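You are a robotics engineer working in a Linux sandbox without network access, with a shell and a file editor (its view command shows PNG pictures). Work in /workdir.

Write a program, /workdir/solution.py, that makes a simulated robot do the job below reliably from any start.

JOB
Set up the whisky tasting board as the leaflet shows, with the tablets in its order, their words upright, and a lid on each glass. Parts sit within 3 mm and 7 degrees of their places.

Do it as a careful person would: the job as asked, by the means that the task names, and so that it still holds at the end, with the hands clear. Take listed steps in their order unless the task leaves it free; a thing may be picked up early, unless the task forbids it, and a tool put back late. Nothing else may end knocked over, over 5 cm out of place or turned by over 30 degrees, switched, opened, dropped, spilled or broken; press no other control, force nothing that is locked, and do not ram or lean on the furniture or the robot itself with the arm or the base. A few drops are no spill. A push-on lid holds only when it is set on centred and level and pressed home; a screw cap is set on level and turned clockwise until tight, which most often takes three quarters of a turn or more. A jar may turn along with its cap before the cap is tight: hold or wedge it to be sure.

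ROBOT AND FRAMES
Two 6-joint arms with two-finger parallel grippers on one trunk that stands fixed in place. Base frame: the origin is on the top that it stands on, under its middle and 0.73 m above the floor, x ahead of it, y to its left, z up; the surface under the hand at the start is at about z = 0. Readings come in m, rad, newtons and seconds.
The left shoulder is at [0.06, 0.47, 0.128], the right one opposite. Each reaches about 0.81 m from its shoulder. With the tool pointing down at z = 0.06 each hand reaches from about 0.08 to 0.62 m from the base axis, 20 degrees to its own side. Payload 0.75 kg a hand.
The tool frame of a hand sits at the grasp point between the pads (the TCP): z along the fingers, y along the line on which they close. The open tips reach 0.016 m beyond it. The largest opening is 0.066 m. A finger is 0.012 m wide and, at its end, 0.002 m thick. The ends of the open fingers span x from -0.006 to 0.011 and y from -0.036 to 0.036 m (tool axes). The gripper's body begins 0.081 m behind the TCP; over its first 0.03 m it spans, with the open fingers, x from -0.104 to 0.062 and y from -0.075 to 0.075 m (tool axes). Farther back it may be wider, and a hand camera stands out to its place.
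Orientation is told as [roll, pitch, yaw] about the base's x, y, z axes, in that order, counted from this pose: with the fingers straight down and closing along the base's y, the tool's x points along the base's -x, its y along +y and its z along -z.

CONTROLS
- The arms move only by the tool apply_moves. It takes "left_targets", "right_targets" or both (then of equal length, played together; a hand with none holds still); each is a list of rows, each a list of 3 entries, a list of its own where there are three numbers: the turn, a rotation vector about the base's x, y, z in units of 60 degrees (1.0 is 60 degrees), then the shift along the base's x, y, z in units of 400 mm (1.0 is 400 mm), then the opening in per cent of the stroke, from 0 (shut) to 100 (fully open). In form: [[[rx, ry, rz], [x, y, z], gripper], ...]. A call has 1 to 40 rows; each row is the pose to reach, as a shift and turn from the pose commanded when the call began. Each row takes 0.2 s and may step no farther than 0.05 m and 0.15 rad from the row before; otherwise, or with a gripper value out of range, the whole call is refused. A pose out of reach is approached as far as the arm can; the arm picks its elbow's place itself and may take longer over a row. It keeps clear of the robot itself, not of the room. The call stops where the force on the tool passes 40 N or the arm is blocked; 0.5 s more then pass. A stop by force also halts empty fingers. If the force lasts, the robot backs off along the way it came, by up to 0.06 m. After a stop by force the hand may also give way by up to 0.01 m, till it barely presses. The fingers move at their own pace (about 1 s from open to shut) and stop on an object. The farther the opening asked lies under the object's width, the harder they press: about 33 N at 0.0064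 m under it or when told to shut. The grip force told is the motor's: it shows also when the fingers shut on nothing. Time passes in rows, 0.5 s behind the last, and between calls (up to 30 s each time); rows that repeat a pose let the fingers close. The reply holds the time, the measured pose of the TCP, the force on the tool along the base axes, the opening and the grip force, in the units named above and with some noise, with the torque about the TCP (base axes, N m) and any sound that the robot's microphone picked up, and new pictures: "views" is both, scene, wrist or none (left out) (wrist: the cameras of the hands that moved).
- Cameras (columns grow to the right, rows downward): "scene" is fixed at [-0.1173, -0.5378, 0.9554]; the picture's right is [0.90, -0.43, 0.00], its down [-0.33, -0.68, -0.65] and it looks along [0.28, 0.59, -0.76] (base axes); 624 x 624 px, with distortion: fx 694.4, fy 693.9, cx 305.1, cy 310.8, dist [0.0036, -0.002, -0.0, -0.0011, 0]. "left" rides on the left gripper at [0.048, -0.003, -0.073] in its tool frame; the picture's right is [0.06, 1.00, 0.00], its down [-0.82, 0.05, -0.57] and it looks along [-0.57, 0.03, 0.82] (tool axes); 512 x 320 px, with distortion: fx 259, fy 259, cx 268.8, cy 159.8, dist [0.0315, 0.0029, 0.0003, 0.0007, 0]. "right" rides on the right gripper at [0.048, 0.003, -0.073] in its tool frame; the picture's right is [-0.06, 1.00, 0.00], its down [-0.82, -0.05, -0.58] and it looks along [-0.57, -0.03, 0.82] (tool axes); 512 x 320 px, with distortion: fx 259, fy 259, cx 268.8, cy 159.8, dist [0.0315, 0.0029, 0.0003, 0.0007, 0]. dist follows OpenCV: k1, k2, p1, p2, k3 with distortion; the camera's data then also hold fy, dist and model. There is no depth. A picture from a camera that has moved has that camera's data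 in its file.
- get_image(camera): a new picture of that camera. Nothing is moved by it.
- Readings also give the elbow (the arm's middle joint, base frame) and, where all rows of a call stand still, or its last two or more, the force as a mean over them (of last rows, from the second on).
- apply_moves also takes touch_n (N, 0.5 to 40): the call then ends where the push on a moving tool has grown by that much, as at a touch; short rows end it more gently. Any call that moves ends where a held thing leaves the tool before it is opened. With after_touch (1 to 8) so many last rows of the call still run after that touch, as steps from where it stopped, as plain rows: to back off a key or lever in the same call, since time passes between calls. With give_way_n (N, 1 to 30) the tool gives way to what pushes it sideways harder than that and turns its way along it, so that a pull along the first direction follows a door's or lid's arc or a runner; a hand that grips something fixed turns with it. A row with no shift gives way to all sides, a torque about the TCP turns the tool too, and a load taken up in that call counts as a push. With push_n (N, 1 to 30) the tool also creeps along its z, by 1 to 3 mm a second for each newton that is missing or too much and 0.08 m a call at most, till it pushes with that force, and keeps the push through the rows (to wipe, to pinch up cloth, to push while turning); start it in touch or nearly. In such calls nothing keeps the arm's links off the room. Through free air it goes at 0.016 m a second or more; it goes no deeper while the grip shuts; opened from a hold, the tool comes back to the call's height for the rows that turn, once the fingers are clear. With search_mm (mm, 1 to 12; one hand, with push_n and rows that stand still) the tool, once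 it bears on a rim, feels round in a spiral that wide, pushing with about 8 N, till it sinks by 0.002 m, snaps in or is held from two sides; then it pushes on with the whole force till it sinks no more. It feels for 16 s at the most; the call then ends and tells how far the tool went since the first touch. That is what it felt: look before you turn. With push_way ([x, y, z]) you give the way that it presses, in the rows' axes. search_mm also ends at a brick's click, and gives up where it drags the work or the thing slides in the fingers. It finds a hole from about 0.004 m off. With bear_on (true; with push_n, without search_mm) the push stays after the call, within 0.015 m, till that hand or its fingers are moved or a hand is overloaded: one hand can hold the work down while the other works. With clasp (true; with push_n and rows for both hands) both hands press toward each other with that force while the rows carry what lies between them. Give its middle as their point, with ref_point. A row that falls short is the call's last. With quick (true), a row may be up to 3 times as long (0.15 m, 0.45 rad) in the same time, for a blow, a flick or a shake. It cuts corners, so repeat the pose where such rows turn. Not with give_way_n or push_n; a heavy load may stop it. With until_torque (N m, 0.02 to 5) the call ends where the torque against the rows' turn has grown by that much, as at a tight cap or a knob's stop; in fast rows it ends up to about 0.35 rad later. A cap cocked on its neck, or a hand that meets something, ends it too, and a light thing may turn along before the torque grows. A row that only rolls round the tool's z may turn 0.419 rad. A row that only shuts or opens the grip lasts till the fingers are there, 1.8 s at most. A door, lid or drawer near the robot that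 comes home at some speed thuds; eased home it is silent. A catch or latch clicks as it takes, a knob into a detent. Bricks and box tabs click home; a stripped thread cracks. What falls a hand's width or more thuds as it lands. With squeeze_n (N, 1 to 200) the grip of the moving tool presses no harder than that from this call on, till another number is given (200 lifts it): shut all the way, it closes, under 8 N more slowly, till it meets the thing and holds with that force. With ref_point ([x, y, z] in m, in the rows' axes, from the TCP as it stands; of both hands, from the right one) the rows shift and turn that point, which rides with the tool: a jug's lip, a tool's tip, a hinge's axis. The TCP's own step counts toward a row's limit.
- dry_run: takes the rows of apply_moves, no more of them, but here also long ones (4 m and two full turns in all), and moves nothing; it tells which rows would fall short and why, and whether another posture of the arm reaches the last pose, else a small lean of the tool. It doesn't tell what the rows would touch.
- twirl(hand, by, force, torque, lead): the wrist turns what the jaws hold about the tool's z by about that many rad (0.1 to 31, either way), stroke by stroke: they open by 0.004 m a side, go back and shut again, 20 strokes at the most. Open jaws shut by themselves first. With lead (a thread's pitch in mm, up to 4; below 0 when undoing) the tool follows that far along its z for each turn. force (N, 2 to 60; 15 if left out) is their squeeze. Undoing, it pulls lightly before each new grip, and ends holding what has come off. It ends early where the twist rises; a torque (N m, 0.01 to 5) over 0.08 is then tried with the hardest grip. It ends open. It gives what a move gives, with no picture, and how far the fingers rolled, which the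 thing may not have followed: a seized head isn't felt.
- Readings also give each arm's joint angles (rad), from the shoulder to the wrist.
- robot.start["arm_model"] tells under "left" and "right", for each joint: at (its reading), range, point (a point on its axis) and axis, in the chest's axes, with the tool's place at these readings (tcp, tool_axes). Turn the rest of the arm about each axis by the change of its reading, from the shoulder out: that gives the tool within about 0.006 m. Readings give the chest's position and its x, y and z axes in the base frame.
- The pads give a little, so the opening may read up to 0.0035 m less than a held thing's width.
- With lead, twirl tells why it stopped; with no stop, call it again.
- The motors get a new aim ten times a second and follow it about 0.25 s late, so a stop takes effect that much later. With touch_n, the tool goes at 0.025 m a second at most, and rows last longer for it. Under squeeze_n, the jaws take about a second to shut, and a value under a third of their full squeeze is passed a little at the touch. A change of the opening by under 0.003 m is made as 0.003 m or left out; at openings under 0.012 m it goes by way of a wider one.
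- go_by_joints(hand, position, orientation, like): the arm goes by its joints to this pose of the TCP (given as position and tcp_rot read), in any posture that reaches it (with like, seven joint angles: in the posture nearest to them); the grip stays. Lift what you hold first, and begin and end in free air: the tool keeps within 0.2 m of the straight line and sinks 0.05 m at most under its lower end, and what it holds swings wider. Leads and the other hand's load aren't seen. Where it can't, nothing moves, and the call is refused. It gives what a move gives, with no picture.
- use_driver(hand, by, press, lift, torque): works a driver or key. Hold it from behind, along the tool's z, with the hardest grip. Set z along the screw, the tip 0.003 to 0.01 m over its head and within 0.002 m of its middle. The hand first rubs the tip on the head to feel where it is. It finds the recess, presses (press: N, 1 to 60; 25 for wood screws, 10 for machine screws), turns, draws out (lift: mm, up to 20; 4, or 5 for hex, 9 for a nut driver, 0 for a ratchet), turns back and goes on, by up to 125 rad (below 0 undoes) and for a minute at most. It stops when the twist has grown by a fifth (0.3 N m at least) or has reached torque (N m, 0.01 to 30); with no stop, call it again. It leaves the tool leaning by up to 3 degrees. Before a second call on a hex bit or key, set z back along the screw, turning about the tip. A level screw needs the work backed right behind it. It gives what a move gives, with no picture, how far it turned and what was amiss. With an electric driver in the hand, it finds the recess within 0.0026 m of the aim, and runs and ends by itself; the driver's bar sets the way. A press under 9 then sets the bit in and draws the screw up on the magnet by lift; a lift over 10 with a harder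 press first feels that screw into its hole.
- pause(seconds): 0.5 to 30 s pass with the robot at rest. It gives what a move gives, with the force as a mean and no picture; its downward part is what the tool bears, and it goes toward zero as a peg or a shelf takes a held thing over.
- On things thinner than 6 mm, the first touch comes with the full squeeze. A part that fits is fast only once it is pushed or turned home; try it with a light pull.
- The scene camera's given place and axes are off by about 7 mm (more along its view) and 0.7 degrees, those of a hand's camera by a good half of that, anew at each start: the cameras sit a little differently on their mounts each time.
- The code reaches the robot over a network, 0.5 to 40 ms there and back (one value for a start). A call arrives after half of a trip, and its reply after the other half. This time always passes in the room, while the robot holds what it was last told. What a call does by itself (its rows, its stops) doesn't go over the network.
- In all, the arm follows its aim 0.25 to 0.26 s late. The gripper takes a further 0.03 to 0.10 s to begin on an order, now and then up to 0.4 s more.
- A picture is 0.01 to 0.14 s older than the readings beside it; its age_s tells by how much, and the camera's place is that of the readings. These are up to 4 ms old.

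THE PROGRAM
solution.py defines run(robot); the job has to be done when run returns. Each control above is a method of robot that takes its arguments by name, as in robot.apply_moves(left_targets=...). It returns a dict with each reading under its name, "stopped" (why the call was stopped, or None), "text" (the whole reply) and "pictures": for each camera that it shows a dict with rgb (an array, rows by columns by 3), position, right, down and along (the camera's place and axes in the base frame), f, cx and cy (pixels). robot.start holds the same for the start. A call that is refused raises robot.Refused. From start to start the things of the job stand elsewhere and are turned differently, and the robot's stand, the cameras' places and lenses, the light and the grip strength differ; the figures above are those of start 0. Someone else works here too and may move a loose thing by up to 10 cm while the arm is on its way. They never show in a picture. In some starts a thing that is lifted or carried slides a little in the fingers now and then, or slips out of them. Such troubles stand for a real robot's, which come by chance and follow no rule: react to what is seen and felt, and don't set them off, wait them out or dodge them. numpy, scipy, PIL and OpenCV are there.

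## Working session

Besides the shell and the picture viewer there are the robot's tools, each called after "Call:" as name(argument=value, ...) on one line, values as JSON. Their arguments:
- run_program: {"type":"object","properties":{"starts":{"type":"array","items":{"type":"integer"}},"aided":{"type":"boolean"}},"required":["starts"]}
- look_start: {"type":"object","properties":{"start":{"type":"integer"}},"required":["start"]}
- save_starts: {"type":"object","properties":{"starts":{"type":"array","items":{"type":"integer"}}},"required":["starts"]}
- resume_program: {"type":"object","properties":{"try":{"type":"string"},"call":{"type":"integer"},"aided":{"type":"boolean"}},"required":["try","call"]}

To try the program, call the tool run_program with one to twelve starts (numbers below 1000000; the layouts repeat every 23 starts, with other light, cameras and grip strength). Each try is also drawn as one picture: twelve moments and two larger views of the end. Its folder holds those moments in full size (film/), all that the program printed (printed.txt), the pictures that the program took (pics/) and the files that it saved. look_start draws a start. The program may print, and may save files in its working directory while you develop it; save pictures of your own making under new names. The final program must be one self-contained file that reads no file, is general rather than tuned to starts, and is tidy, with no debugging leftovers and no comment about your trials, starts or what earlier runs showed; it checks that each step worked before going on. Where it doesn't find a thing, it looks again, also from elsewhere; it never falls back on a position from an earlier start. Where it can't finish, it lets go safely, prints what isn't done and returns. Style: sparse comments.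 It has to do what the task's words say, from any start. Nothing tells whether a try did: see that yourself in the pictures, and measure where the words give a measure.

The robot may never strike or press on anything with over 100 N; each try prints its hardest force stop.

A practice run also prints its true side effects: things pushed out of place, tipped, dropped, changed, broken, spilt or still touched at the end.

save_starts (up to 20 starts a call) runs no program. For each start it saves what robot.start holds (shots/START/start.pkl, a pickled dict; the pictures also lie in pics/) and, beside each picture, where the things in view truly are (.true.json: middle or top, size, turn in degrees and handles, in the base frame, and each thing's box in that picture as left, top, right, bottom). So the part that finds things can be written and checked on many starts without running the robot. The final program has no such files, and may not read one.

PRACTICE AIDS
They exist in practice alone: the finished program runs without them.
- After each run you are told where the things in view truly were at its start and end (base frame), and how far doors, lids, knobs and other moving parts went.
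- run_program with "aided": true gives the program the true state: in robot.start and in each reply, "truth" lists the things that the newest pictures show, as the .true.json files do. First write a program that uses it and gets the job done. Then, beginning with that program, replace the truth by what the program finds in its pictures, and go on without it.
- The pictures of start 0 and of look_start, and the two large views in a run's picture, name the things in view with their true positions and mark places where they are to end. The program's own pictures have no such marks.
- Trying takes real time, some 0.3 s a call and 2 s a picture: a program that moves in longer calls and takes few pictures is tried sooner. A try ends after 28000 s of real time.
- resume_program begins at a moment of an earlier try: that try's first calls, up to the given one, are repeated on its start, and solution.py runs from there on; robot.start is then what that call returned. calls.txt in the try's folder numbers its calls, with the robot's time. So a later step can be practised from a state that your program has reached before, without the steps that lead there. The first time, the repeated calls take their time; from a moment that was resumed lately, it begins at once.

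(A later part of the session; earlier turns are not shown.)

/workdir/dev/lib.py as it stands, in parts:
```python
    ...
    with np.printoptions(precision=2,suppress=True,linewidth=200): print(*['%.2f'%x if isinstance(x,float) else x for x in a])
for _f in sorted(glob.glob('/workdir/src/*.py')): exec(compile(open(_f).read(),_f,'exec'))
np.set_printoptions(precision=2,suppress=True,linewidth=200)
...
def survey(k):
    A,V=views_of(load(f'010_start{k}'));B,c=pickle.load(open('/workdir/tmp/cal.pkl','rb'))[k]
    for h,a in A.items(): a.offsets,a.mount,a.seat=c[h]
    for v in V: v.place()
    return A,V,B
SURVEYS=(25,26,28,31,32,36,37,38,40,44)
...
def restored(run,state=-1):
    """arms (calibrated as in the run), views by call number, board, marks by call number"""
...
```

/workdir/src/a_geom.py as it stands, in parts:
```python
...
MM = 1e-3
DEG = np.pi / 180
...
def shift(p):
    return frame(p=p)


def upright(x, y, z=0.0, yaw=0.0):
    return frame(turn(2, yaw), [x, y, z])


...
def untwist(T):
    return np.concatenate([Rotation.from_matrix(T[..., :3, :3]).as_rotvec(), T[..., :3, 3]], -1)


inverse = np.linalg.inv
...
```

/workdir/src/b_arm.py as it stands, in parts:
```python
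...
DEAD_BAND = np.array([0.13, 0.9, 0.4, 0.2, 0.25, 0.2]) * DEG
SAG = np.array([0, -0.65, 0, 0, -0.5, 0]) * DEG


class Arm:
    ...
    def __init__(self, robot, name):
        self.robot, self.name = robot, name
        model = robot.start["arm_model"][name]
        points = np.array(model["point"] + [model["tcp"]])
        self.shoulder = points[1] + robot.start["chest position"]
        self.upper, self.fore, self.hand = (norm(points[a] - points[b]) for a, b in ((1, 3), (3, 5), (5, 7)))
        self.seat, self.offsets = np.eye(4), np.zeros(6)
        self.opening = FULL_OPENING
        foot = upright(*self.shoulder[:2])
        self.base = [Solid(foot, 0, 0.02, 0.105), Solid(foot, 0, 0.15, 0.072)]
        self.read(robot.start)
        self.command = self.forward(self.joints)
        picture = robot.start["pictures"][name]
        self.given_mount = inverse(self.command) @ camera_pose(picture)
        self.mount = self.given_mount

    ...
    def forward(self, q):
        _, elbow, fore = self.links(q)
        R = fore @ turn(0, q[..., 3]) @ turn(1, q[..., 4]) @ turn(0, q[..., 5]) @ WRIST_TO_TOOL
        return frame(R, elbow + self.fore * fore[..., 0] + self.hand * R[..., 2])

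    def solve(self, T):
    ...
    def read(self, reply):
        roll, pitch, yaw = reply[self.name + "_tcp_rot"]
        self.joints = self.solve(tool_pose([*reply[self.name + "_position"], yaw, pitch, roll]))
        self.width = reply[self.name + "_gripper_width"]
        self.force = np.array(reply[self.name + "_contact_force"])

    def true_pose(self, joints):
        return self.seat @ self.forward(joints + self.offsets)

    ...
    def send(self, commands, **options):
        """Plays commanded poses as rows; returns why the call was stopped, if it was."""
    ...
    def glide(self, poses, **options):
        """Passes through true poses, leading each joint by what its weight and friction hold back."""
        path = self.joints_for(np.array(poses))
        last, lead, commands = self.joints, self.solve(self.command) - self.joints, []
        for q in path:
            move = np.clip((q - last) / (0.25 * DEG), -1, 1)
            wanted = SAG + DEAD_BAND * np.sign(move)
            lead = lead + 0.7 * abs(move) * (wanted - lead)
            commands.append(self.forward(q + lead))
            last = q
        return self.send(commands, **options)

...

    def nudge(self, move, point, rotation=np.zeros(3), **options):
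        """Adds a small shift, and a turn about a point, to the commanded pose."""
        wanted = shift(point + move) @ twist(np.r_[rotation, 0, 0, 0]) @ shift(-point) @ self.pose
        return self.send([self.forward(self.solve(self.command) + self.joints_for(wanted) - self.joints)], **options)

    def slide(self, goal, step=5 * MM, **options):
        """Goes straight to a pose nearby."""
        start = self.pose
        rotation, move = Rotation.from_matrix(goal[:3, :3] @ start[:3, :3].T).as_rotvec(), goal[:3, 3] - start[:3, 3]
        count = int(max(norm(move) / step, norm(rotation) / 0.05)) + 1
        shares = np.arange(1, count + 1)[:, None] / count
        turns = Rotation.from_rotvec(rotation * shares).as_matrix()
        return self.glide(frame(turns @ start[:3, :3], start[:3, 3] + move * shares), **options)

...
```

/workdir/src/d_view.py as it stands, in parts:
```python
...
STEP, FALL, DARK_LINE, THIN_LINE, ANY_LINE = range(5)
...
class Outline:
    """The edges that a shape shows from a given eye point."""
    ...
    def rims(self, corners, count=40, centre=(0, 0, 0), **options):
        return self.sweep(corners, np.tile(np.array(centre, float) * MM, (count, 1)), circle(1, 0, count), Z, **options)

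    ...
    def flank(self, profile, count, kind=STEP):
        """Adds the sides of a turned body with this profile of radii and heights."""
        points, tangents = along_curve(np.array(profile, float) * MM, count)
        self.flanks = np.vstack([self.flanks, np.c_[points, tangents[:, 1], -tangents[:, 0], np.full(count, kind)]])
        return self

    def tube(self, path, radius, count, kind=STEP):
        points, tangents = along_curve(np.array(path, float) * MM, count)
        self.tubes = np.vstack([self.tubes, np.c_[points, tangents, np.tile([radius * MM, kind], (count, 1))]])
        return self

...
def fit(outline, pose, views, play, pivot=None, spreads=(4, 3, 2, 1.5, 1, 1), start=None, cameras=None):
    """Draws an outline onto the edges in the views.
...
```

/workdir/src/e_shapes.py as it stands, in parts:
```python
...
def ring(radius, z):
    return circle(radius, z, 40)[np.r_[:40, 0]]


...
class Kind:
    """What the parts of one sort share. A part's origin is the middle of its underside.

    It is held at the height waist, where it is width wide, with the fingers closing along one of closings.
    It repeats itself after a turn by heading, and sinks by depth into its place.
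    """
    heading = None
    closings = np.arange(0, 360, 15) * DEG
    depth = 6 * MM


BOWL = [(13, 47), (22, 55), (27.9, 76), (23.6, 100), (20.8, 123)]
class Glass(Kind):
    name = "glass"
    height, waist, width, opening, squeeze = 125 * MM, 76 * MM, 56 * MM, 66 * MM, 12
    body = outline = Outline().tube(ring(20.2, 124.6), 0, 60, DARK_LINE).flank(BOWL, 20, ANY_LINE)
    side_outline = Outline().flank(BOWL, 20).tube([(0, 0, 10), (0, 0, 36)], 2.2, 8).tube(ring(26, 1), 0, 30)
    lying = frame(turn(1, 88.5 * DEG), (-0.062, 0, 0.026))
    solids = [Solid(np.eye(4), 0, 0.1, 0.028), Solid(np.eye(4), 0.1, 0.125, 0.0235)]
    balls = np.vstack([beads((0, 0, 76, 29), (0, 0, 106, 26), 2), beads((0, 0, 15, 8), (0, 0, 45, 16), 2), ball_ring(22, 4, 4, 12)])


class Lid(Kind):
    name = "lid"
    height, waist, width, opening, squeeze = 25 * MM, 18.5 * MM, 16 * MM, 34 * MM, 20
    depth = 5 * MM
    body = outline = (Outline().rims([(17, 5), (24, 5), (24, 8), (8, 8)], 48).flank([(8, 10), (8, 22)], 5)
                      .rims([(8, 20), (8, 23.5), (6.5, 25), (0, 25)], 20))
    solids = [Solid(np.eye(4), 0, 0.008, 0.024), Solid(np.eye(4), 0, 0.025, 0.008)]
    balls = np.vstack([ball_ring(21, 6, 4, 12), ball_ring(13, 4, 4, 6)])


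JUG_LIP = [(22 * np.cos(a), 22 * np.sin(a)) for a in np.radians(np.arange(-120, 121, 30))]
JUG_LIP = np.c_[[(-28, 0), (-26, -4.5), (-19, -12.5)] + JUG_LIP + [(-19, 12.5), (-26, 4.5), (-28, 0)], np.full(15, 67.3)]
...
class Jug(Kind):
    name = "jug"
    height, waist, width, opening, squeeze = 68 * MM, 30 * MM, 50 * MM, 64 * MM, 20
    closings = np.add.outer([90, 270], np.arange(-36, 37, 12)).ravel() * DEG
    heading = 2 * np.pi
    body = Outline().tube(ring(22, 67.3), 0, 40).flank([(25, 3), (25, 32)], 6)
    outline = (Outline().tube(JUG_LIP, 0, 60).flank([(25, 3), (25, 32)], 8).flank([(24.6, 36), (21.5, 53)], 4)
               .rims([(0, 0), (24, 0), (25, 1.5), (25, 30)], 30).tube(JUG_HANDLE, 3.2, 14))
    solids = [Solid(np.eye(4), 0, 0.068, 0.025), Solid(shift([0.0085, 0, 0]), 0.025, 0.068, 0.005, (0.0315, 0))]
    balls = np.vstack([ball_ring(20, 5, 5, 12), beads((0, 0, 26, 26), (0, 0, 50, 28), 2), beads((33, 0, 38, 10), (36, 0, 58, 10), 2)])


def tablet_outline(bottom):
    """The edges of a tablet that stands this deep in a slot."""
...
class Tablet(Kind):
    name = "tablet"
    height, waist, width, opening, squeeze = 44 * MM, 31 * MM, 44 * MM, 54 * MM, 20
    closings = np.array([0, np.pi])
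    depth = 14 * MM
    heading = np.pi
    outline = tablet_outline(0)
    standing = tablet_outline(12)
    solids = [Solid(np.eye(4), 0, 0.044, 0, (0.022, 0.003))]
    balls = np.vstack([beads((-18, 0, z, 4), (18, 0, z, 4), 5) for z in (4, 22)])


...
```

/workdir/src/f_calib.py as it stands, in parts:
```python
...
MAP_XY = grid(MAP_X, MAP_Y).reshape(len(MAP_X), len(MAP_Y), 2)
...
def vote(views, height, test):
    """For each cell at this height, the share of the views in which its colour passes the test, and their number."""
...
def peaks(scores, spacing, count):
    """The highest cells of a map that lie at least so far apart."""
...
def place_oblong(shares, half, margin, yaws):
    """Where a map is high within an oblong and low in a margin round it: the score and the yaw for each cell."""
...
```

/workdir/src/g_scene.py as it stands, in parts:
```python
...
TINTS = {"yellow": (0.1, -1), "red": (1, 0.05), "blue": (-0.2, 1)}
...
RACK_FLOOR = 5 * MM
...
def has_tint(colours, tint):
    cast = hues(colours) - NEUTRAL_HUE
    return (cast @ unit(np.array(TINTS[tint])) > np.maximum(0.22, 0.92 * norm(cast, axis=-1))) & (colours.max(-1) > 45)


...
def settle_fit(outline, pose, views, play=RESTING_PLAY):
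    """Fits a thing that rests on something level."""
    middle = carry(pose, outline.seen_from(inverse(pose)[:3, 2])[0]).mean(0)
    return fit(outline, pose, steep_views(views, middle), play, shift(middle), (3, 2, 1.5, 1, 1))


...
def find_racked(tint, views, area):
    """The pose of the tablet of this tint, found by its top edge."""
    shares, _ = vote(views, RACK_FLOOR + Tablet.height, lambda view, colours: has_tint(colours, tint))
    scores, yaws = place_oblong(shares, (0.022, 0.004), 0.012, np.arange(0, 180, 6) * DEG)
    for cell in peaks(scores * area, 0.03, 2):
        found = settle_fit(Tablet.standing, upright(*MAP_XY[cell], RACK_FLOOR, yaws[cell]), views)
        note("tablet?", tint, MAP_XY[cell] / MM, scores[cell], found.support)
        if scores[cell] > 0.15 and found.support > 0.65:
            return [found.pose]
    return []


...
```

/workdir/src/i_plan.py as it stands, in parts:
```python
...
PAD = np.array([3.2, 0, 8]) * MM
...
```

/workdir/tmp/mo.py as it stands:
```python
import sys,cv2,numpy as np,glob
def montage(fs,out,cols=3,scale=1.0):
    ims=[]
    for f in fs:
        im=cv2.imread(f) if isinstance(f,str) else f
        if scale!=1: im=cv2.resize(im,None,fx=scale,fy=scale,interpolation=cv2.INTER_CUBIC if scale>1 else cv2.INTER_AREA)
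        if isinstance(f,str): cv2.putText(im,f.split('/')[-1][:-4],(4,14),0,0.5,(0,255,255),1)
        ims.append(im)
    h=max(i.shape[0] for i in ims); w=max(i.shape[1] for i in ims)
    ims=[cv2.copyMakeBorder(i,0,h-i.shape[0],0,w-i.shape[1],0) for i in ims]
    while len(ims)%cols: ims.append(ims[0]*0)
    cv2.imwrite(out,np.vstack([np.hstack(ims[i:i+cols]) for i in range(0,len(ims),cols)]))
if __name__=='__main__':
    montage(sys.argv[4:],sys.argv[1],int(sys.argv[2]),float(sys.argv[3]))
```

View /workdir/tmp/a.png

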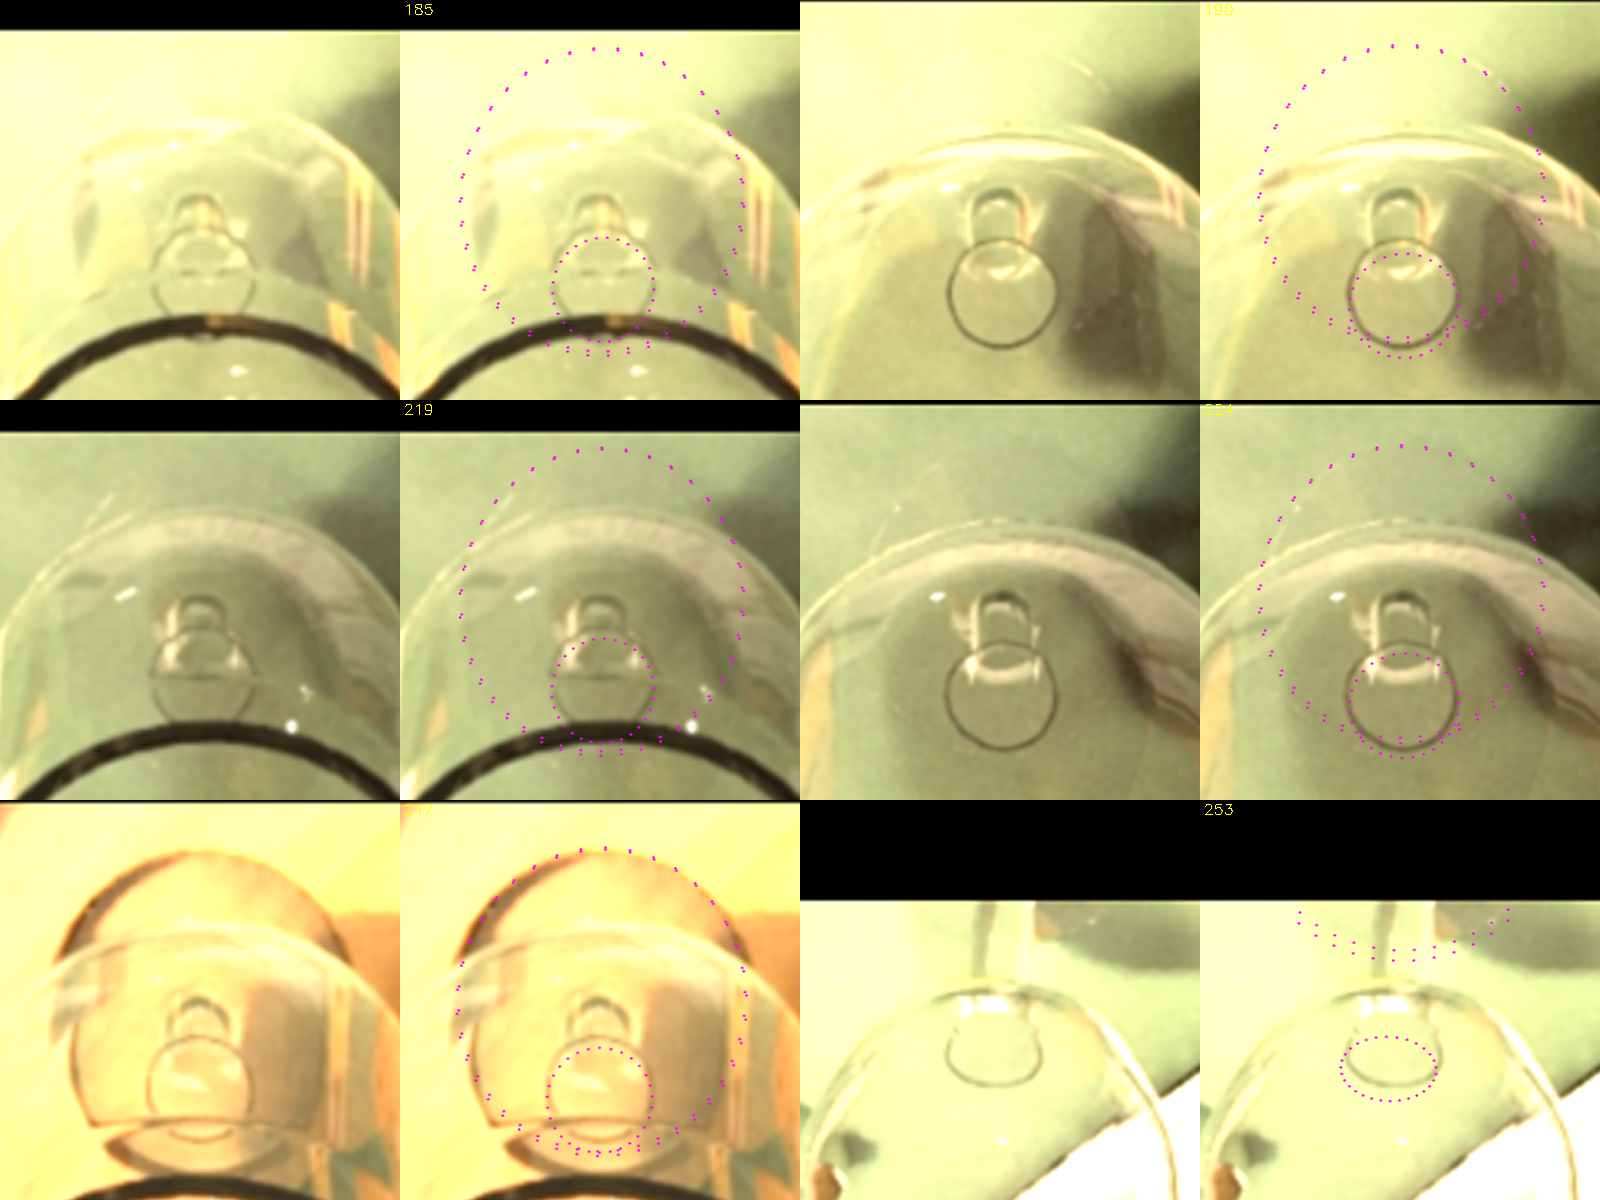

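```bash
cd /workdir && cat > tmp/g2.py <<'E'
exec(open('dev/lib.py').read())
A,V,B,K=restored('011_start0')
for r in(19.8,20.0,20.2,20.4,20.6):
  out=[]
  for i,z0 in((185,0),(190,0),(219,0),(224,0),(217,.014)):
    T=K[i][0];T=upright(*T[:2,3],z0)
    f=fit(Outline().tube(ring(r,125),0,60,DARK_LINE),T,[V[i]],(.01,.01,.01,3,3,3),spreads=(8,5,3,2,1.5,1));out.append('%.2f %s'%(f.support,((f.pose-T)[:3,3]/MM).round(1)))
  print(r,*out)
for i,z0 in((190,0),(224,0),(185,0),(219,0),(217,.014)):
    T=upright(*K[i][0][:2,3],z0)
    T=fit(Outline().tube(ring(20.2,125.5),0,60,DARK_LINE),T,[V[i]],(.01,.01,.01,3,3,.5),spreads=(8,5,3,2,1.5,1)).pose
    out=[]
    for r in(7.8,8,8.2,8.4):
        g=fit(Outline().tube(ring(r,46),0,30,THIN_LINE),T,[V[i]],(.01,.01,.01,.05,.05,6),spreads=(5,3,2,1.5,1,.5))
        out.append('%.2f %.1f'%(g.support,46+(g.pose-T)[2,3]/MM))
    print(i,T[:3,3]/MM,out)
E
python3 tmp/g2.py
```

```text
19.8 1.00 [-1.2  0.3  2.7] 0.90 [-1.8  0.4  1.5] 0.90 [-0.8  0.2  3. ] 0.67 [-1.8  0.5  2.3] 1.00 [-2.   1.4  2.2]
20.0 1.00 [-0.8  0.1  1.9] 0.90 [-1.4  0.2  1.2] 0.90 [-0.5 -0.1  2.3] 0.67 [-1.5  0.3  2. ] 1.00 [-1.6  1.2  1.6]
20.2 1.00 [-0.4 -0.1  1.2] 0.90 [-1.1  0.1  0.9] 0.90 [-0.2 -0.4  1.6] 0.67 [-1.1  0.   1.7] 1.00 [-1.2  0.9  1. ]
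20.4 1.00 [-0.  -0.3  0.4] 0.90 [-0.7 -0.1  0.6] 0.90 [ 0.2 -0.7  0.9] 0.68 [-0.8 -0.3  1.4] 1.00 [-0.8  0.7  0.4]
20.6 1.00 [ 0.4 -0.4 -0.3] 0.90 [-0.3 -0.3  0.3] 0.90 [ 0.5 -1.   0.1] 0.68 [-0.5 -0.5  1.1] 1.00 [-0.4  0.5 -0.2]
190 [333.99 377.01   0.38] ['0.80 45.0', '0.55 44.7', '0.35 44.1', '0.27 43.6']
224 [448.91 465.16   1.08] ['0.62 45.4', '0.56 44.9', '0.40 44.5', '0.27 44.0']
185 [334.25 376.99   0.64] ['0.54 43.9', '0.37 45.2', '0.33 46.1', '0.30 47.0']
219 [448.96 465.08   0.97] ['0.41 43.3', '0.43 44.4', '0.34 45.3', '0.27 46.2']
217 [407.11 102.13  14.47] ['0.62 43.5', '0.32 42.9', '0.26 42.3', '0.25 41.8']
```

```bash
cd /workdir && cat > tmp/g2.py <<'E'
exec(open('dev/lib.py').read())
A,V,B,K=restored('011_start0')
def delta(A,B): return np.r_[Rotation.from_matrix(B[:3,:3]@A[:3,:3].T).as_rotvec()/DEG,(B-A)[:3,3]/MM].round(1)
rim=lambda:Outline().tube(ring(20.55,125.4),0,60,DARK_LINE)
P={}
for i,z0 in((190,0),(224,0),(185,0),(219,0),(217,.014)):
    T=upright(*K[i][0][:2,3],z0)
    P[i]=T=fit(rim(),T,[V[i]],(.01,.01,.01,3,3,.5),spreads=(8,5,3,2,1.5,1)).pose
    out=[]
    for r in(7.4,7.6,7.8,8):
        g=fit(Outline().tube(ring(r,46),0,30,THIN_LINE),T,[V[i]],(.01,.01,.01,.05,.05,6),spreads=(5,3,2,1.5,1,.5))
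        out.append('%.2f %.1f'%(g.support,46+(g.pose-T)[2,3]/MM))
    print(i,T[:3,3]/MM,out)
O=rim().tube(ring(7.8,46),0,30,THIN_LINE);O2=rim().tube(ring(7.8,46),0,30,THIN_LINE).flank(BOWL,20,ANY_LINE)
for first,seq in((190,(190,192,194,196,200,205,214)),(224,(224,226,228,230,234,239,248))):
  for o in(O,O2):
    G=None
    for i in seq:
        v=V[i]
        if i<=first+2: G0=G=inverse(v.tool)@P[first]
        f=fit(o,v.tool@G,[v],(3,3,3,3,3,3),v.tool@shift(PAD),(8,6,4,3,2,1.5,1));G=inverse(v.tool)@f.pose
        print(i,'%.2f'%f.support,f.count,delta(v.tool@G0,f.pose))
    print()
E
python3 tmp/g2.py
```

```text
190 [334.65 376.71  -0.01] ['0.47 44.9', '0.53 44.4', '0.77 43.9', '0.71 43.4']
224 [449.47 464.72   0.72] ['0.53 45.1', '0.53 44.7', '0.57 44.2', '0.69 43.8']
185 [334.93 376.68  -0.51] ['0.28 40.4', '0.44 41.9', '0.58 41.8', '0.42 43.2']
219 [449.53 464.62  -0.07] ['0.18 42.5', '0.33 40.7', '0.46 41.3', '0.40 43.0']
217 [407.78 101.73  13.55] ['0.33 43.4', '0.61 42.7', '0.73 42.4', '0.51 41.9']
190 0.80 88 [ 0.2  0.5  0.  -1.2  0.7  0.1]
192 0.84 77 [ 0.1  0.5  0.  -1.   0.4  0.5]
194 0.82 76 [ 0.1  0.4  0.  -0.8  0.3  0.4]
196 0.91 75 [ 0.   0.3  0.  -0.7  0.4  0.5]
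200 0.89 75 [ 0.1  0.2  0.  -0.4  0.3  0.4]
205 0.81 76 [ 0.   0.1  0.  -0.4  0.3  0.4]
214 0.77 73 [ 1.1  0.6 -0.  -1.2  1.8  0.8]

190 0.70 105 [ 0.2  0.4 -0.  -1.1  0.7  0.1]
192 0.74 86 [ 0.1  0.5  0.  -1.   0.4  0.5]
194 0.73 85 [ 0.1  0.3  0.  -0.8  0.3  0.4]
196 0.85 83 [ 0.1  0.2  0.  -0.5  0.4  0.5]
200 0.78 83 [ 0.1  0.2  0.  -0.3  0.3  0.4]
205 0.76 84 [ 0.1  0.1  0.  -0.3  0.4  0.4]
214 0.71 80 [ 1.1  0.6 -0.  -1.2  1.8  0.8]

224 0.66 87 [ 0.3  0.5 -0.  -1.1  0.6 -0.1]
226 0.73 71 [ 0.3  0.5 -0.  -1.3  0.2  0. ]
228 0.71 68 [-0.1  0.2 -0.  -0.9 -0.1  0.4]
230 0.83 69 [-0.   0.1  0.  -0.8  0.1  0.4]
234 0.83 69 [-0.1  0.1  0.  -0.8  0.1  0.4]
239 0.86 69 [-0.1  0.1  0.  -0.8  0.   0.5]
248 0.16 74 [-0.2  2.4 -0.  -3.9  2.6 -0.9]

224 0.64 104 [ 0.3  0.5 -0.  -1.2  0.7 -0.1]
226 0.69 80 [ 0.3  0.6 -0.  -1.3  0.2  0. ]
228 0.68 75 [-0.1  0.2 -0.  -0.9 -0.1  0.4]
230 0.80 75 [-0.   0.1 -0.  -0.7  0.1  0.4]
234 0.77 75 [-0.1  0.1  0.  -0.8  0.   0.4]
239 0.80 76 [-0.1  0.1  0.  -0.8  0.   0.5]
248 0.20 84 [-0.3  2.7 -0.1 -4.8  2.2 -0.8]
```

```bash
cd /workdir && cut -c1-200 runs/011_start3/notes.txt | head -50; cat tmp/t5.py; cut -c1-130 runs/011_start0/notes.txt | sed -n '251,420p' | grep -v near
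```

```text
39 board guess 0.47690073 [0.35 0.18] 1.54
68 fingers left 1.00 94
68 fingers right 1.00 95
68 misfits 23 [2.15 4.69 5.88]
68 order ('yellow', 'red', 'blue') 0.95 [ 0.29 -0.66  0.73 -0.   -0.06  0.33]
68 tablet? yellow [ 303. -416.] 0.57333976 0.76
68 tablet? red [219. 199.] 0.579405 0.90
68 tablet? blue [219. 340.] 0.5696759 0.88
68 found? glass [225.  -8.] 0.60 0.75
68 found? glass [492. 427.] 0.60 0.60
68 found? glass [102. 193.] 0.59 0.70
68 found? lid [120. -74.] 0.59 0.76
68 found? lid [249.  88.] 0.58 0.88
68 found? lid [63. 97.] 0.56 0.84
68 found? jug [147.  94.] 0.50 0.75
68 obstacle [ 159. -371.] [18. 18.] 0.04
68 obstacle [ 162.3 -374.6] [16.1   9.39] 0.07
68 obstacle [ 162.16 -375.14] [16.16  8.91] 0.11
68 obstacle [219. 271.] [36. 42.] 0.04
68 obstacle [224.15 271.61] [11.34 41.92] 0.07
68 obstacle [ 285.  -237.5] [105.  84.] 0.04
68 obstacle [ 277.5 -230. ] [63. 84.] 0.07
68 obstacle [ 273. -221.] [60. 30.] 0.11
68 obstacle [ 303.  -372.5] [99. 96.] 0.04
68 obstacle [ 300.06 -354.08] [61.52 67.46] 0.07
68 obstacle [ 297.  -348.5] [51. 36.] 0.11
68 obstacle [ 421.5 -272. ] [18. 15.] 0.04
68 STATE yellow tablet[ 305 -421    6] red tablet[218 200   4] blue tablet[219 340   5] glass[226  -7   1] glass[492 427   2] glass[101 194   0] lid[120 -74  -1] lid[249  89  -1] lid[65 98  0] jug[146
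Traceback (most recent call last):
  File "solution.py", line 1513, in run
    try: _run(_rec)
         ~~~~^^^^^^
  File "solution.py", line 1478, in run
    work.set_up()
    ~~~~~~~~~~~^^
  File "solution.py", line 1465, in set_up
    self.bring([t for t in things if t.tint == tint], board @ upright(x * MM, SLOT_ROW * MM, BOARD_TOP * MM - Tablet.depth))
    ~~~~~~~~~~^^^^^^^^^^^^^^^^^^^^^^^^^^^^^^^^^^^^^^^^^^^^^^^^^^^^^^^^^^^^^^^^^^^^^^^^^^^^^^^^^^^^^^^^^^^^^^^^^^^^^^^^^^^^^^
  File "solution.py", line 1457, in bring
    _, thing, plan = min(options, key=lambda option: option[0])
                     ~~~^^^^^^^^^^^^^^^^^^^^^^^^^^^^^^^^^^^^^^^
ValueError: min() iterable argument is empty

exec(open('dev/lib.py').read())
ims=[]
for k in map(int,sys.argv[1:]):
    A,V,B=survey(k);learn_table(V);print('---',k);t0=time.time()
    S=Scene();S.board=B;g,n=vote(V,0.,is_table);S.back=MAP_X[(g>.5).sum(1)>10].max();S.left=MAP_Y[(g>.5).sum(0)>30].max()
    Ls=find_leaflets(V,g);S.fixed=[s.moved(T) for T in Ls for s in LEAFLET_SOLIDS];[read_order(L,V) for L in Ls]
    base=[s for a in A.values() for s in a.base]
    area=S.free(.008,S.solids()[:-6]+S.solids()[-1:]+base)&(n>1)
    for t in TINTS: S.things+=[Thing(Tablet,T,t) for T in find_racked(t,V,area)]
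    _n=note;note=lambda*a:0
    for K,c in((Glass,3),(Lid,3),(Jug,1)): S.things+=[Thing(K,T) for T in find_upright(K,V,area,c)]
    note=_n;print([t.name for t in S.things],time.time()-t0)
    racks=[Solid(t.pose,-.005,.012,0,(.036,.016)) for t in S.things if t.kind is Tablet]
    known=TRUNK+S.fixed+racks+base+[Solid(B,0,.024,0,(.17,.056))]+[s for t in S.things for s in t.solids()]
    fr=S.free(.012,known);find_obstacles(V,fr&(n>1)&(g<.3)&(MAP_XY[...,0]<min(T[0,3] for T in Ls)))
    if k in(32,25):
        ar=S.free(.015,known)&(n>3)&(MAP_XY[...,1]>.3)&(MAP_XY[...,0]>.2);t0=time.time();P=find_lying(Glass,V,ar,1);print(time.time()-t0)
        for T in P: ims+=[crop(v,Glass.side_outline,T,300) for v in steep_views(V,carry(T,np.array([[0,0,.06]]))[0],6)]
montage(ims,'tmp/a.png',6)
297 refit glass 0.33 3 [ 0. -0.  0. -0. -0. -0.] 
298   lower 21.00 [ 0.4  0.5  0.1  1.3  0.  15.9] [ 6.4 -6.5  2.6]
299   lower 18.00 [ 0.5  0.6  0.1  1.5  0.1 13.9] [ 6.4 -6.4  3.3]
300   lower 15.00 [ 0.6  0.7  0.1  1.2 -0.3  5.1] [  9.3 -10.1   2.8]
301 in hand lid 1.00 36 [ 0.7 -0.1  0.  -0.   0.1  0.2] 
301 refit glass 0.66 4 [ 0.   0.  -0.   1.8 -1.2 -0.1] 
302   lower 12.00 [ 1.3  0.5  0.  -0.7  0.9  5.5] [ 6.4 -6.3  1.5]
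303   lower 10.00 [ 1.3  0.5  0.  -0.7  1.   5.5] [ 0.   0.  -2.3]
304   lower 8.00 [ 1.3  0.5  0.  -0.7  1.   5.5] [-2.7  3.5 -3.4]
305   lower 7.00 [ 0.8  0.2  0.   0.3 -0.3  8.5] [-3.9  5.1 -4.5]
306 in hand lid 0.97 36 [-0.4 -0.4  0.  -0.1  0.2  0.1] 
307   down [ 0.6  0.   0.2  1.4 -1.2  8.2] [ 6.1 -7.4  3.1]
308   down [ 0.7  0.1  0.1  1.1 -0.9  4.7] [ 6.7 -7.   2.4]
309   down [ 0.9  0.2  0.1  0.8 -0.8  0.4] [ 7.9 -7.1  3.2]
310   down [ 0.9  0.2  0.1  1.  -1.1 -2.8] [ 7.6 -7.5  2.8]
311   down [ 0.6  0.   0.1  0.2 -0.3 -3.2] [ 8.5 -8.4  5.6]
312   down [ 0.5 -0.1  0.1  0.  -0.6 -3.6] [ 6.9 -7.9  6.3]
313   down [ 0.4 -0.3  0.1  0.4 -0.8 -3.8] [ 6.4 -6.8  7.7]
314 in hand lid 0.97 36 [-0.8 -1.3  0.1  0.3 -0.1 -0.1] 
315 released [ 0.4 -0.3 -0.  -0.6 -1.3 -4.6]
317 refit lid 0.97 70 [-0.   0.2 -0.3 -0.8  0.5 -2.1] 
317 PLACED lid [-0.5 -1.4 -0.1  3.2 -3.5 -9. ]
317 BRING lid left 0.45
319 refit lid 1.00 69 [ 0.1 -0.4 -0.   0.3 -0.3 -0.6] 
324 refit lid 0.87 55 [-0.1 -0.1 -0.1  0.  -0.5  0.4] 
325 gripped 14.60 19.00 [-0.7  0.1 -0.  -0.   0.  -0.5]
326 in hand lid 1.00 36 [-1.3 -1.3  0.   0.3 -0.6 -1.4] 
328 in hand lid 0.97 36 [ 0.   0.2 -0.  -0.3  0.   0.3] 
330 in hand lid 1.00 36 [-1.6 -0.9  0.1  0.1 -0.3  0.3] 
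330 refit glass 0.25 4 [ 0.  -0.   0.  -0.6 -1.3  0. ] 
331   lower 21.00 [-0.8 -0.1  0.1  0.3  3.5 21.8] [-5.6  5.3 -2. ]
332   lower 18.00 [-0.2 -0.4  0.   1.3  0.3 18.7] [-5.9  5.3 -2.1]
333   lower 15.00 [-0.3 -0.8  0.1  2.4 -1.5 18.4] [-2.7  2.4  1.6]
334 in hand lid 0.97 36 [ 1.4  0.9 -0.  -0.1  0.2 -0.6] 
334 refit glass 0.47 16 [-0.   0.  -0.   0.6  0.9 -0. ] 
335   lower 12.00 [ 0.8 -0.3  0.1  1.5 -3.5 17.6] [ 3.7 -3.2 16.4]
336   lower 10.00 [ 0.1 -1.3  0.2  2.9 -1.2 17.7] [ 6.2 -3.6 20.6]
337   lower 8.00 [-0.9 -2.5  0.2  3.3 -0.6 17.3] [ 7.5 -4.8 29.3]
338 STOPPED left stopped in row 1 (left hand): the force on the tool passed its limit at 40 N (the readings are from after the sto
338   lower 7.00 [-1.8 -3.6  0.2  3.3 -0.7 17.7] [-2.4  2.9  3.3]
339 in hand lid 1.00 36 [-1.6 -0.9 -0.1  0.1 -0.2  0.7] 
340   down [-1.8 -3.6  0.2  3.3 -0.7 17.7] [ 1.5 -1.1  4.7]
341   down [-2.1 -3.8  0.2  4.3 -1.7 17.8] [ 4.6 -3.9 10.1]
342   down [-2.4 -4.2  0.2  3.9 -1.4 17.7] [ 3.7 -2.8 13.3]
343 in hand lid 1.00 36 [-1.6 -0.6 -0.1  0.  -0.3  0.6] 
344 released [-2.4 -4.3  0.2  4.5 -1.5 17.4]
346 refit lid 0.55 69 [-0.  -0.   0.3  1.1  2.1 -1.1] 
346 PLACED lid [-4.  -4.8  0.4  7.4 -4.7  5.9]
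346 BRING lid left 2.37
348 refit lid 1.00 69 [ 0.1 -0.   0.   0.2 -0.4 -0.5] 
353 refit lid 0.96 56 [-0.  -0.1  0.   0.  -0.8 -0.6] 
354 gripped 14.60 16.90 [-0.1 -0.5  0.1  0.6  0.8 -0. ]
355 in hand lid 1.00 36 [-0.2  0.4  0.3  1.1 -1.  -0.3] 
357 in hand lid 1.00 37 [-0.2  0.4  0.2 -0.  -0.   0. ] 
359 in hand lid 0.97 37 [ 0.2 -0.1 -0.1 -0.1  0.1  0.3] 
359 refit glass 0.73 45 [-0.  -0.1  0.  -2.   1.6 -0. ] 
360   lower 21.00 [-0.6 -0.8  0.3 -0.7 -0.4 26.3] [ 4.6 -1.9  2. ]
361   lower 18.00 [-0.6 -0.8  0.3 -1.2 -0.1 22.9] [ 1.2 -0.8  2.5]
362   lower 15.00 [-0.3 -0.6 -0.2 -1.6  0.1 17.3] [0.4 0.1 2.6]
363 in hand lid 0.97 37 [ 0.3 -0.1 -0.1 -0.1  0.1  0.1] 
363 refit glass 0.47 7 [-0.   0.  -0.  -0.2 -0.1  0. ] 
364   lower 12.00 [-0.  -0.7 -0.4 -0.3  0.  11. ] [ 1.4 -0.4  2.6]
365   lower 10.00 [ 0.1 -0.6 -0.3 -0.4  0.4  9.7] [ 0.5 -0.7  3.2]
366   lower 8.00 [-0.  -0.7 -0.3  0.1 -0.2  8.1] [ 0.6 -1.1  2.6]
367   lower 7.00 [-0.  -0.7 -0.3  0.3 -0.2  6.2] [ 0.  -1.3  2.1]
368 in hand lid 0.97 36 [ 0.7  0.2 -0.  -0.2  0.2  0.5] 
369   down [-0.  -0.6 -0.4  0.6  0.4  3.8] [ 0.7 -1.4  2.9]
370   down [-0.  -0.6 -0.5 -0.1  0.6  1.7] [ 1.2 -0.8  2.2]
371   down [ 0.  -0.8 -0.3 -0.1  0.7 -0.2] [ 1.8 -0.9  2.9]
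372   down [ 0.  -0.8 -0.2 -0.4  0.9 -3. ] [ 0.1 -0.6  3.2]
373   down [-0.2 -0.8 -0.3  0.1  0.2 -3.1] [0.5 0.7 7.5]
374   down [-0.4 -1.  -0.2  0.3 -0.3 -3.8] [ 1.7 -0.3 16.1]
375   down [-0.5 -1.3 -0.3  0.4 -0.4 -3.7] [ 0.8 -0.1 17.6]
376 in hand lid 0.95 37 [ 0.2 -0.4 -0.2  0.5 -0.3 -0.9] 
377 released [-0.9 -1.8 -0.2  2.3 -0.5 -3.1]
379 refit lid 0.97 69 [-0.   0.2 -0.2 -1.4  0.4 -1. ] 
379 PLACED lid [-0.4 -1.4 -0.7  3.6 -3.1 -8.3]
379 BRING jug right 1.41
382 refit jug 0.94 96 [ 0.1 -0.2  0.3 -0.3  0.1 -0.1] 
387 refit jug 0.73 83 [-0.2  0.3  0.6 -0.5  0.  -0.5] 
388 gripped 46.80 19.60 [ 0.   0.3  0.4 -0.7  0.6  1.4]
389 in hand jug 0.77 69 [ 0.   0.7 -0.9 -1.4  0.1  0.1] 
391 in hand jug 0.86 70 [ 0.4  0.6  0.1 -0.7  0.4  0.1] 
393 in hand jug 0.83 69 [ 0.4  0.9  0.5 -1.1  0.4  0.3] 
393 board 0.83 19 [-0.   0.   0.1  2.2  1.8  0.3] 
394   lower 22.00 [-0.2  0.7 -0.   1.6 -0.8 18.3] [-1.8 -3.2 -0.2]
395   lower 19.00 [-0.4  0.1 -0.5  2.  -0.7 13.6] [5.1 6.1 0.9]
396   lower 16.00 [-0.5  0.2 -0.3  0.9 -0.8  8.9] [5.8 7.3 0.7]
397 in hand jug 0.84 69 [ 0.2  0.5  0.3 -0.5  0.1  0. ] 
397 board 1.00 15 [-0.  -0.   0.2  2.3  0.4  0.3] 
398   lower 13.00 [-0.6  0.9 -0.  -0.9 -0.7  4.8] [7.8 8.  2.4]
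399   lower 11.00 [-0.6  0.9 -0.  -0.8 -0.7  4.8] [ 5.6  6.4 -0.6]
400   lower 9.00 [-0.6  0.9 -0.  -0.8 -0.6  4.8] [-0.5 -1.9 -1.2]
401   lower 8.00 [-0.4  0.6 -0.1  0.1  0.6  6.8] [-5.  -7.  -2.4]
402 in hand jug 0.81 68 [ 0.5  0.2 -0.1 -0.2  0.5  0.1] 
403   down [-0.3  0.6  0.1  0.1  0.7  6.9] [-3.1 -4.2 -1.1]
404   down [-0.1  0.5  0.1  0.6  1.6  7.1] [-0.4 -0.7  0.3]
405   down [-0.2  0.4  0.2  0.8  1.6  7.1] [ 1.6 -0.3  3.5]
406 in hand jug 0.82 70 [ 0.5  0.7  0.  -0.8  0.7 -0.1] 
407 released [0.3 0.4 0.2 0.6 3.  3.5]
409 refit jug 0.50 96 [-0.  -0.2  1.3 -0.3  0.4 -2.9] 
409 PLACED jug [0.3 0.9 1.8 2.  3.1 4.3]
```

```bash
cd /workdir && cp -r src src_v1 && python3 - <<'E'
def sub(f,a,b,n=1):
    p='/workdir/src/'+f;s=open(p).read();assert s.count(a)>=1,(f,a);open(p,'w').write(s.replace(a,b) if n==0 else s.replace(a,b,n))
# ---- arm
s=open('/workdir/src/b_arm.py').read()
a=s.index("    def nudge(");b=s.index("    def slide(")
s=s[:a]+'''    def steer(self, point, way, ahead, aside, spin=0.0):
        """Moves a point of the hand a little. What goes aside is left to the waist and the wrist, which stick least."""
        slopes = untwist(shift(-point) @ self.true_pose(self.joints + 1e-4 * np.eye(6)) @ inverse(self.pose) @ shift(point)).T / 1e-4
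        weights = np.diag([1 / DEG, 1 / DEG, 10 / DEG, 20 / MM, 20 / MM, 20 / MM])
        weights[3:, 3:] -= 19.5 / MM * np.outer(way, way)
        change = np.linalg.lstsq(slopes, np.r_[0, 0, 0, way * ahead], 1e-3)[0]
        change[LIGHT_JOINTS] += np.linalg.lstsq(weights @ slopes[:, LIGHT_JOINTS], weights @ np.r_[0, 0, spin, aside], None)[0]
        sense = np.where(abs(change) > 0.015 * DEG, np.sign(change), self.sense)
        change, self.sense = change + 0.45 * DEAD_BAND * (sense - self.sense), sense
        return self.send([self.forward(self.solve(self.command) + change)])

'''+s[b:]
s=s.replace("SAG = np.array([0, -0.65, 0, 0, -0.5, 0]) * DEG\n","SAG = np.array([0, -0.65, 0, 0, -0.5, 0]) * DEG\nLIGHT_JOINTS = [0, 3, 4, 5]\n")
s=s.replace("self.seat, self.offsets = np.eye(4), np.zeros(6)","self.seat, self.offsets, self.sense = np.eye(4), np.zeros(6), np.zeros(6)")
s=s.replace("""            lead = lead + 0.7 * abs(move) * (wanted - lead)
""","""            lead = lead + 0.7 * abs(move) * (wanted - lead)
            self.sense = self.sense + 0.7 * abs(move) * (np.sign(move) - self.sense)
""")
open('/workdir/src/b_arm.py','w').write(s)
# ---- shapes
sub('e_shapes.py','''    depth = 6 * MM

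''','''    depth = 10 * MM
    hover = 45 * MM

''')
sub('e_shapes.py','''    body = outline = Outline().tube(ring(20.2, 124.6), 0, 60, DARK_LINE).flank(BOWL, 20, ANY_LINE)
''','''    hover = 68 * MM
    body = outline = Outline().tube(ring(20.55, 125.4), 0, 60, DARK_LINE).flank(BOWL, 20, ANY_LINE)
    in_hand = Outline().tube(ring(20.55, 125.4), 0, 60, DARK_LINE).tube(ring(7.9, 43.7), 0, 30, THIN_LINE).flank(BOWL, 12, ANY_LINE)
''')
sub('e_shapes.py','125 * MM, 76 * MM, 56 * MM, 66 * MM, 12','125 * MM, 76 * MM, 55 * MM, 66 * MM, 12')
sub('e_shapes.py','''25 * MM, 18.5 * MM, 16 * MM, 34 * MM, 20
    depth = 5 * MM
    body = outline = (Outline().rims([(17, 5), (24, 5), (24, 8), (8, 8)], 48).flank([(8, 10), (8, 22)], 5)
                      .rims(''','''25 * MM, 18.5 * MM, 15 * MM, 34 * MM, 20
    depth = 7 * MM
    body = outline = in_hand = (Outline().rims([(17, 5), (24, 5), (24, 8), (8, 8)], 48).flank([(8, 10), (8, 22)], 5)
                                .rims(''')
sub('e_shapes.py','68 * MM, 30 * MM, 50 * MM, 64 * MM, 20\n','68 * MM, 30 * MM, 48 * MM, 64 * MM, 20\n    hover = 58 * MM\n')
sub('e_shapes.py','''    outline = (Outline().tube(JUG_LIP, 0, 60).flank([(25, 3), (25, 32)], 8).flank([(24.6, 36), (21.5, 53)], 4)
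               .rims(''','''    outline = in_hand = (Outline().tube(JUG_LIP, 0, 60).flank([(25, 3), (25, 32)], 8).flank([(24.6, 36), (21.5, 53)], 4)
                         .rims(''')
sub('e_shapes.py','''    depth = 14 * MM
    heading = np.pi
    outline = tablet_outline(0)
    standing = tablet_outline(12)
''','''    depth = 15 * MM
    heading = np.pi
    outline, in_hand = tablet_outline(15), tablet_outline(0)
''')
sub('e_shapes.py','44 * MM, 31 * MM, 44 * MM, 54 * MM, 20','44 * MM, 31 * MM, 43 * MM, 54 * MM, 20')
sub('g_scene.py','Tablet.standing','Tablet.outline',0)
E
cat > tmp/t6.py <<'E'
exec(open('dev/lib.py').read())
A,V,B,K=restored('011_start3');V=list(V.values())
for tint in TINTS:
    shares,n=vote(V,RACK_FLOOR+Tablet.height,lambda view,c:has_tint(c,tint))
    sc,yaws=place_oblong(shares,(0.022,0.004),0.012,np.arange(0,180,6)*DEG)
    for cell in peaks(sc,.03,3):
        f=settle_fit(Tablet.outline,upright(*MAP_XY[cell],RACK_FLOOR,yaws[cell]),V);print(tint,MAP_XY[cell]/MM,sc[cell],n[cell],f.support,f.count)
for k in SURVEYS:
  A,V,B=survey(k)
  for tint in TINTS:
    shares,n=vote(V,RACK_FLOOR+Tablet.height,lambda view,c:has_tint(c,tint))
    sc,yaws=place_oblong(shares,(0.022,0.004),0.012,np.arange(0,180,6)*DEG);o=[]
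    for cell in peaks(sc,.03,3):
        f=settle_fit(Tablet.outline,upright(*MAP_XY[cell],RACK_FLOOR,yaws[cell]),V);o.append('%s %.2f n%d s%.2f c%d'%((MAP_XY[cell]/MM).round(),sc[cell],n[cell],f.support,f.count))
    print(k,tint,' | '.join(o))
E
python3 tmp/t6.py
```

```text
yellow [ 303. -416.] 0.57333976 1.0 0.7776845499225284 46
yellow [219. 271.] 0.5229353 13.0 0.892189926168193 345
yellow [ 282. -191.] 0.27340865 6.0 0.42966341618963855 253
red [219. 199.] 0.579405 14.0 0.9056230318802659 372
red [ 516. -347.] 0.44529068 3.0 0.524564346245357 105
red [ 267. -461.] 0.36947596 1.0 0.391304347826087 46
blue [219. 340.] 0.5696759 8.0 0.8895027624309392 362
blue [690. 139.] 0.25202483 3.0 0.24743202112723087 138
blue [ 741. -134.] 0.25195423 3.0 0.4167607435473689 135
25 yellow [264. 268.] 0.59 n14 s0.82 c331 | [633. 418.] 0.33 n1 s0.54 c46 | [273. 481.] 0.31 n5 s0.38 c221
25 red [264. 199.] 0.73 n15 s0.92 c327 | [ 327. -455.] 0.41 n2 s0.32 c92 | [ 564. -350.] 0.39 n1 s0.63 c38
25 blue [264. 340.] 0.61 n9 s0.95 c350 | [-48.   1.] 0.22 n2 s0.61 c92 | [261. 310.] 0.19 n10 s0.54 c331
26 yellow [222. 271.] 0.52 n10 s0.70 c332 | [-45. 169.] 0.42 n1 s0.53 c48 | [-36. 109.] 0.41 n2 s0.22 c81
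26 red [219. 199.] 0.66 n14 s0.89 c349 | [ 516. -347.] 0.43 n2 s0.47 c70 | [ 285. -455.] 0.40 n2 s0.48 c108
26 blue [219. 340.] 0.56 n7 s0.90 c296 | [-33.   4.] 0.47 n1 s0.81 c41 | [ 24. -11.] 0.26 n6 s0.57 c275
28 yellow [270. 319.] 0.56 n10 s0.85 c361 | [573. 274.] 0.35 n7 s0.49 c321 | [579.  91.] 0.28 n12 s0.39 c348
28 red [267. 244.] 0.60 n14 s0.88 c331 | [ 564. -299.] 0.44 n4 s0.50 c161 | [ 324. -419.] 0.37 n1 s0.48 c46
28 blue [270. 385.] 0.49 n9 s0.88 c331 | [777. 136.] 0.33 n1 s0.53 c46 | [561. 214.] 0.17 n8 s0.52 c368
31 yellow [270. 316.] 0.67 n12 s0.85 c323 | [ 408. -143.] 0.26 n7 s0.18 c320 | [270. 286.] 0.24 n12 s0.60 c361
31 red [270. 247.] 0.61 n16 s0.93 c269 | [ 564. -299.] 0.45 n4 s0.56 c163 | [777. 220.] 0.32 n2 s0.29 c92
31 blue [270. 385.] 0.50 n10 s0.89 c355 | [267. 415.] 0.16 n11 s0.35 c333 | [267. 355.] 0.11 n11 s0.40 c382
32 yellow [264. 322.] 0.61 n12 s0.86 c383 | [570. 286.] 0.30 n8 s0.45 c342 | [579.  85.] 0.28 n9 s0.41 c355
32 red [264. 250.] 0.63 n17 s0.97 c359 | [ 570. -296.] 0.39 n3 s0.59 c105 | [ 327. -416.] 0.37 n2 s0.35 c92
32 blue [264. 391.] 0.55 n12 s0.89 c385 | [-51.   4.] 0.22 n2 s0.46 c82 | [-54.  58.] 0.19 n3 s0.55 c108
36 yellow [216. 268.] 0.60 n13 s0.86 c352 | [ 303. -428.] 0.37 n1 s0.93 c46 | [-39. 181.] 0.31 n2 s0.23 c92
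36 red [216. 196.] 0.71 n15 s0.94 c355 | [ 699. -404.] 0.46 n1 s0.37 c37 | [ 720. -437.] 0.46 n1 s0.36 c46
36 blue [216. 337.] 0.51 n7 s0.85 c322 | [222. 367.] 0.15 n7 s0.41 c324 | [213. 307.] 0.15 n10 s0.57 c322
37 yellow [162. 271.] 0.65 n13 s0.97 c341 | [726. 439.] 0.35 n1 s0.57 c46 | [687. 430.] 0.33 n1 s0.63 c46
37 red [162. 199.] 0.73 n16 s0.92 c351 | [ 468. -347.] 0.39 n1 s0.57 c46 | [ 267. -461.] 0.37 n1 s0.47 c46
37 blue [162. 340.] 0.60 n12 s0.96 c332 | [675. 124.] 0.24 n2 s0.44 c92 | [165. 310.] 0.16 n13 s0.52 c352
38 yellow [213. 319.] 0.66 n11 s0.93 c343 | [ 303. -356.] 0.31 n1 s0.76 c46 | [210. 289.] 0.28 n12 s0.49 c337
38 red [213. 250.] 0.73 n12 s0.89 c368 | [ 516. -293.] 0.47 n2 s0.53 c92 | [489. 277.] 0.25 n12 s0.58 c352
38 blue [213. 388.] 0.62 n10 s0.91 c337 | [216. 418.] 0.18 n8 s0.37 c341 | [210. 358.] 0.16 n11 s0.40 c345
40 yellow [204. 271.] 0.60 n15 s0.89 c358 | [207. 241.] 0.25 n18 s0.53 c339 | [ 294. -194.] 0.24 n8 s0.40 c357
40 red [207. 202.] 0.65 n16 s0.92 c353 | [ 516. -344.] 0.39 n1 s0.63 c46 | [ 285. -470.] 0.37 n1 s0.41 c46
40 blue [204. 340.] 0.56 n13 s0.84 c369 | [ 300. -317.] 0.30 n2 s0.37 c92 | [-51. -11.] 0.25 n2 s0.54 c83
44 yellow [258. 322.] 0.62 n15 s0.81 c349 | [ 354. -161.] 0.30 n6 s0.44 c277 | [ 354. -209.] 0.29 n4 s0.41 c188
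44 red [258. 250.] 0.64 n18 s0.87 c370 | [ 327. -413.] 0.43 n2 s0.27 c92 | [ 567. -290.] 0.42 n2 s0.51 c75
44 blue [258. 391.] 0.57 n13 s0.90 c356 | [-36.   1.] 0.37 n1 s0.88 c46 | [-60.  34.] 0.32 n1 s0.49 c46
```

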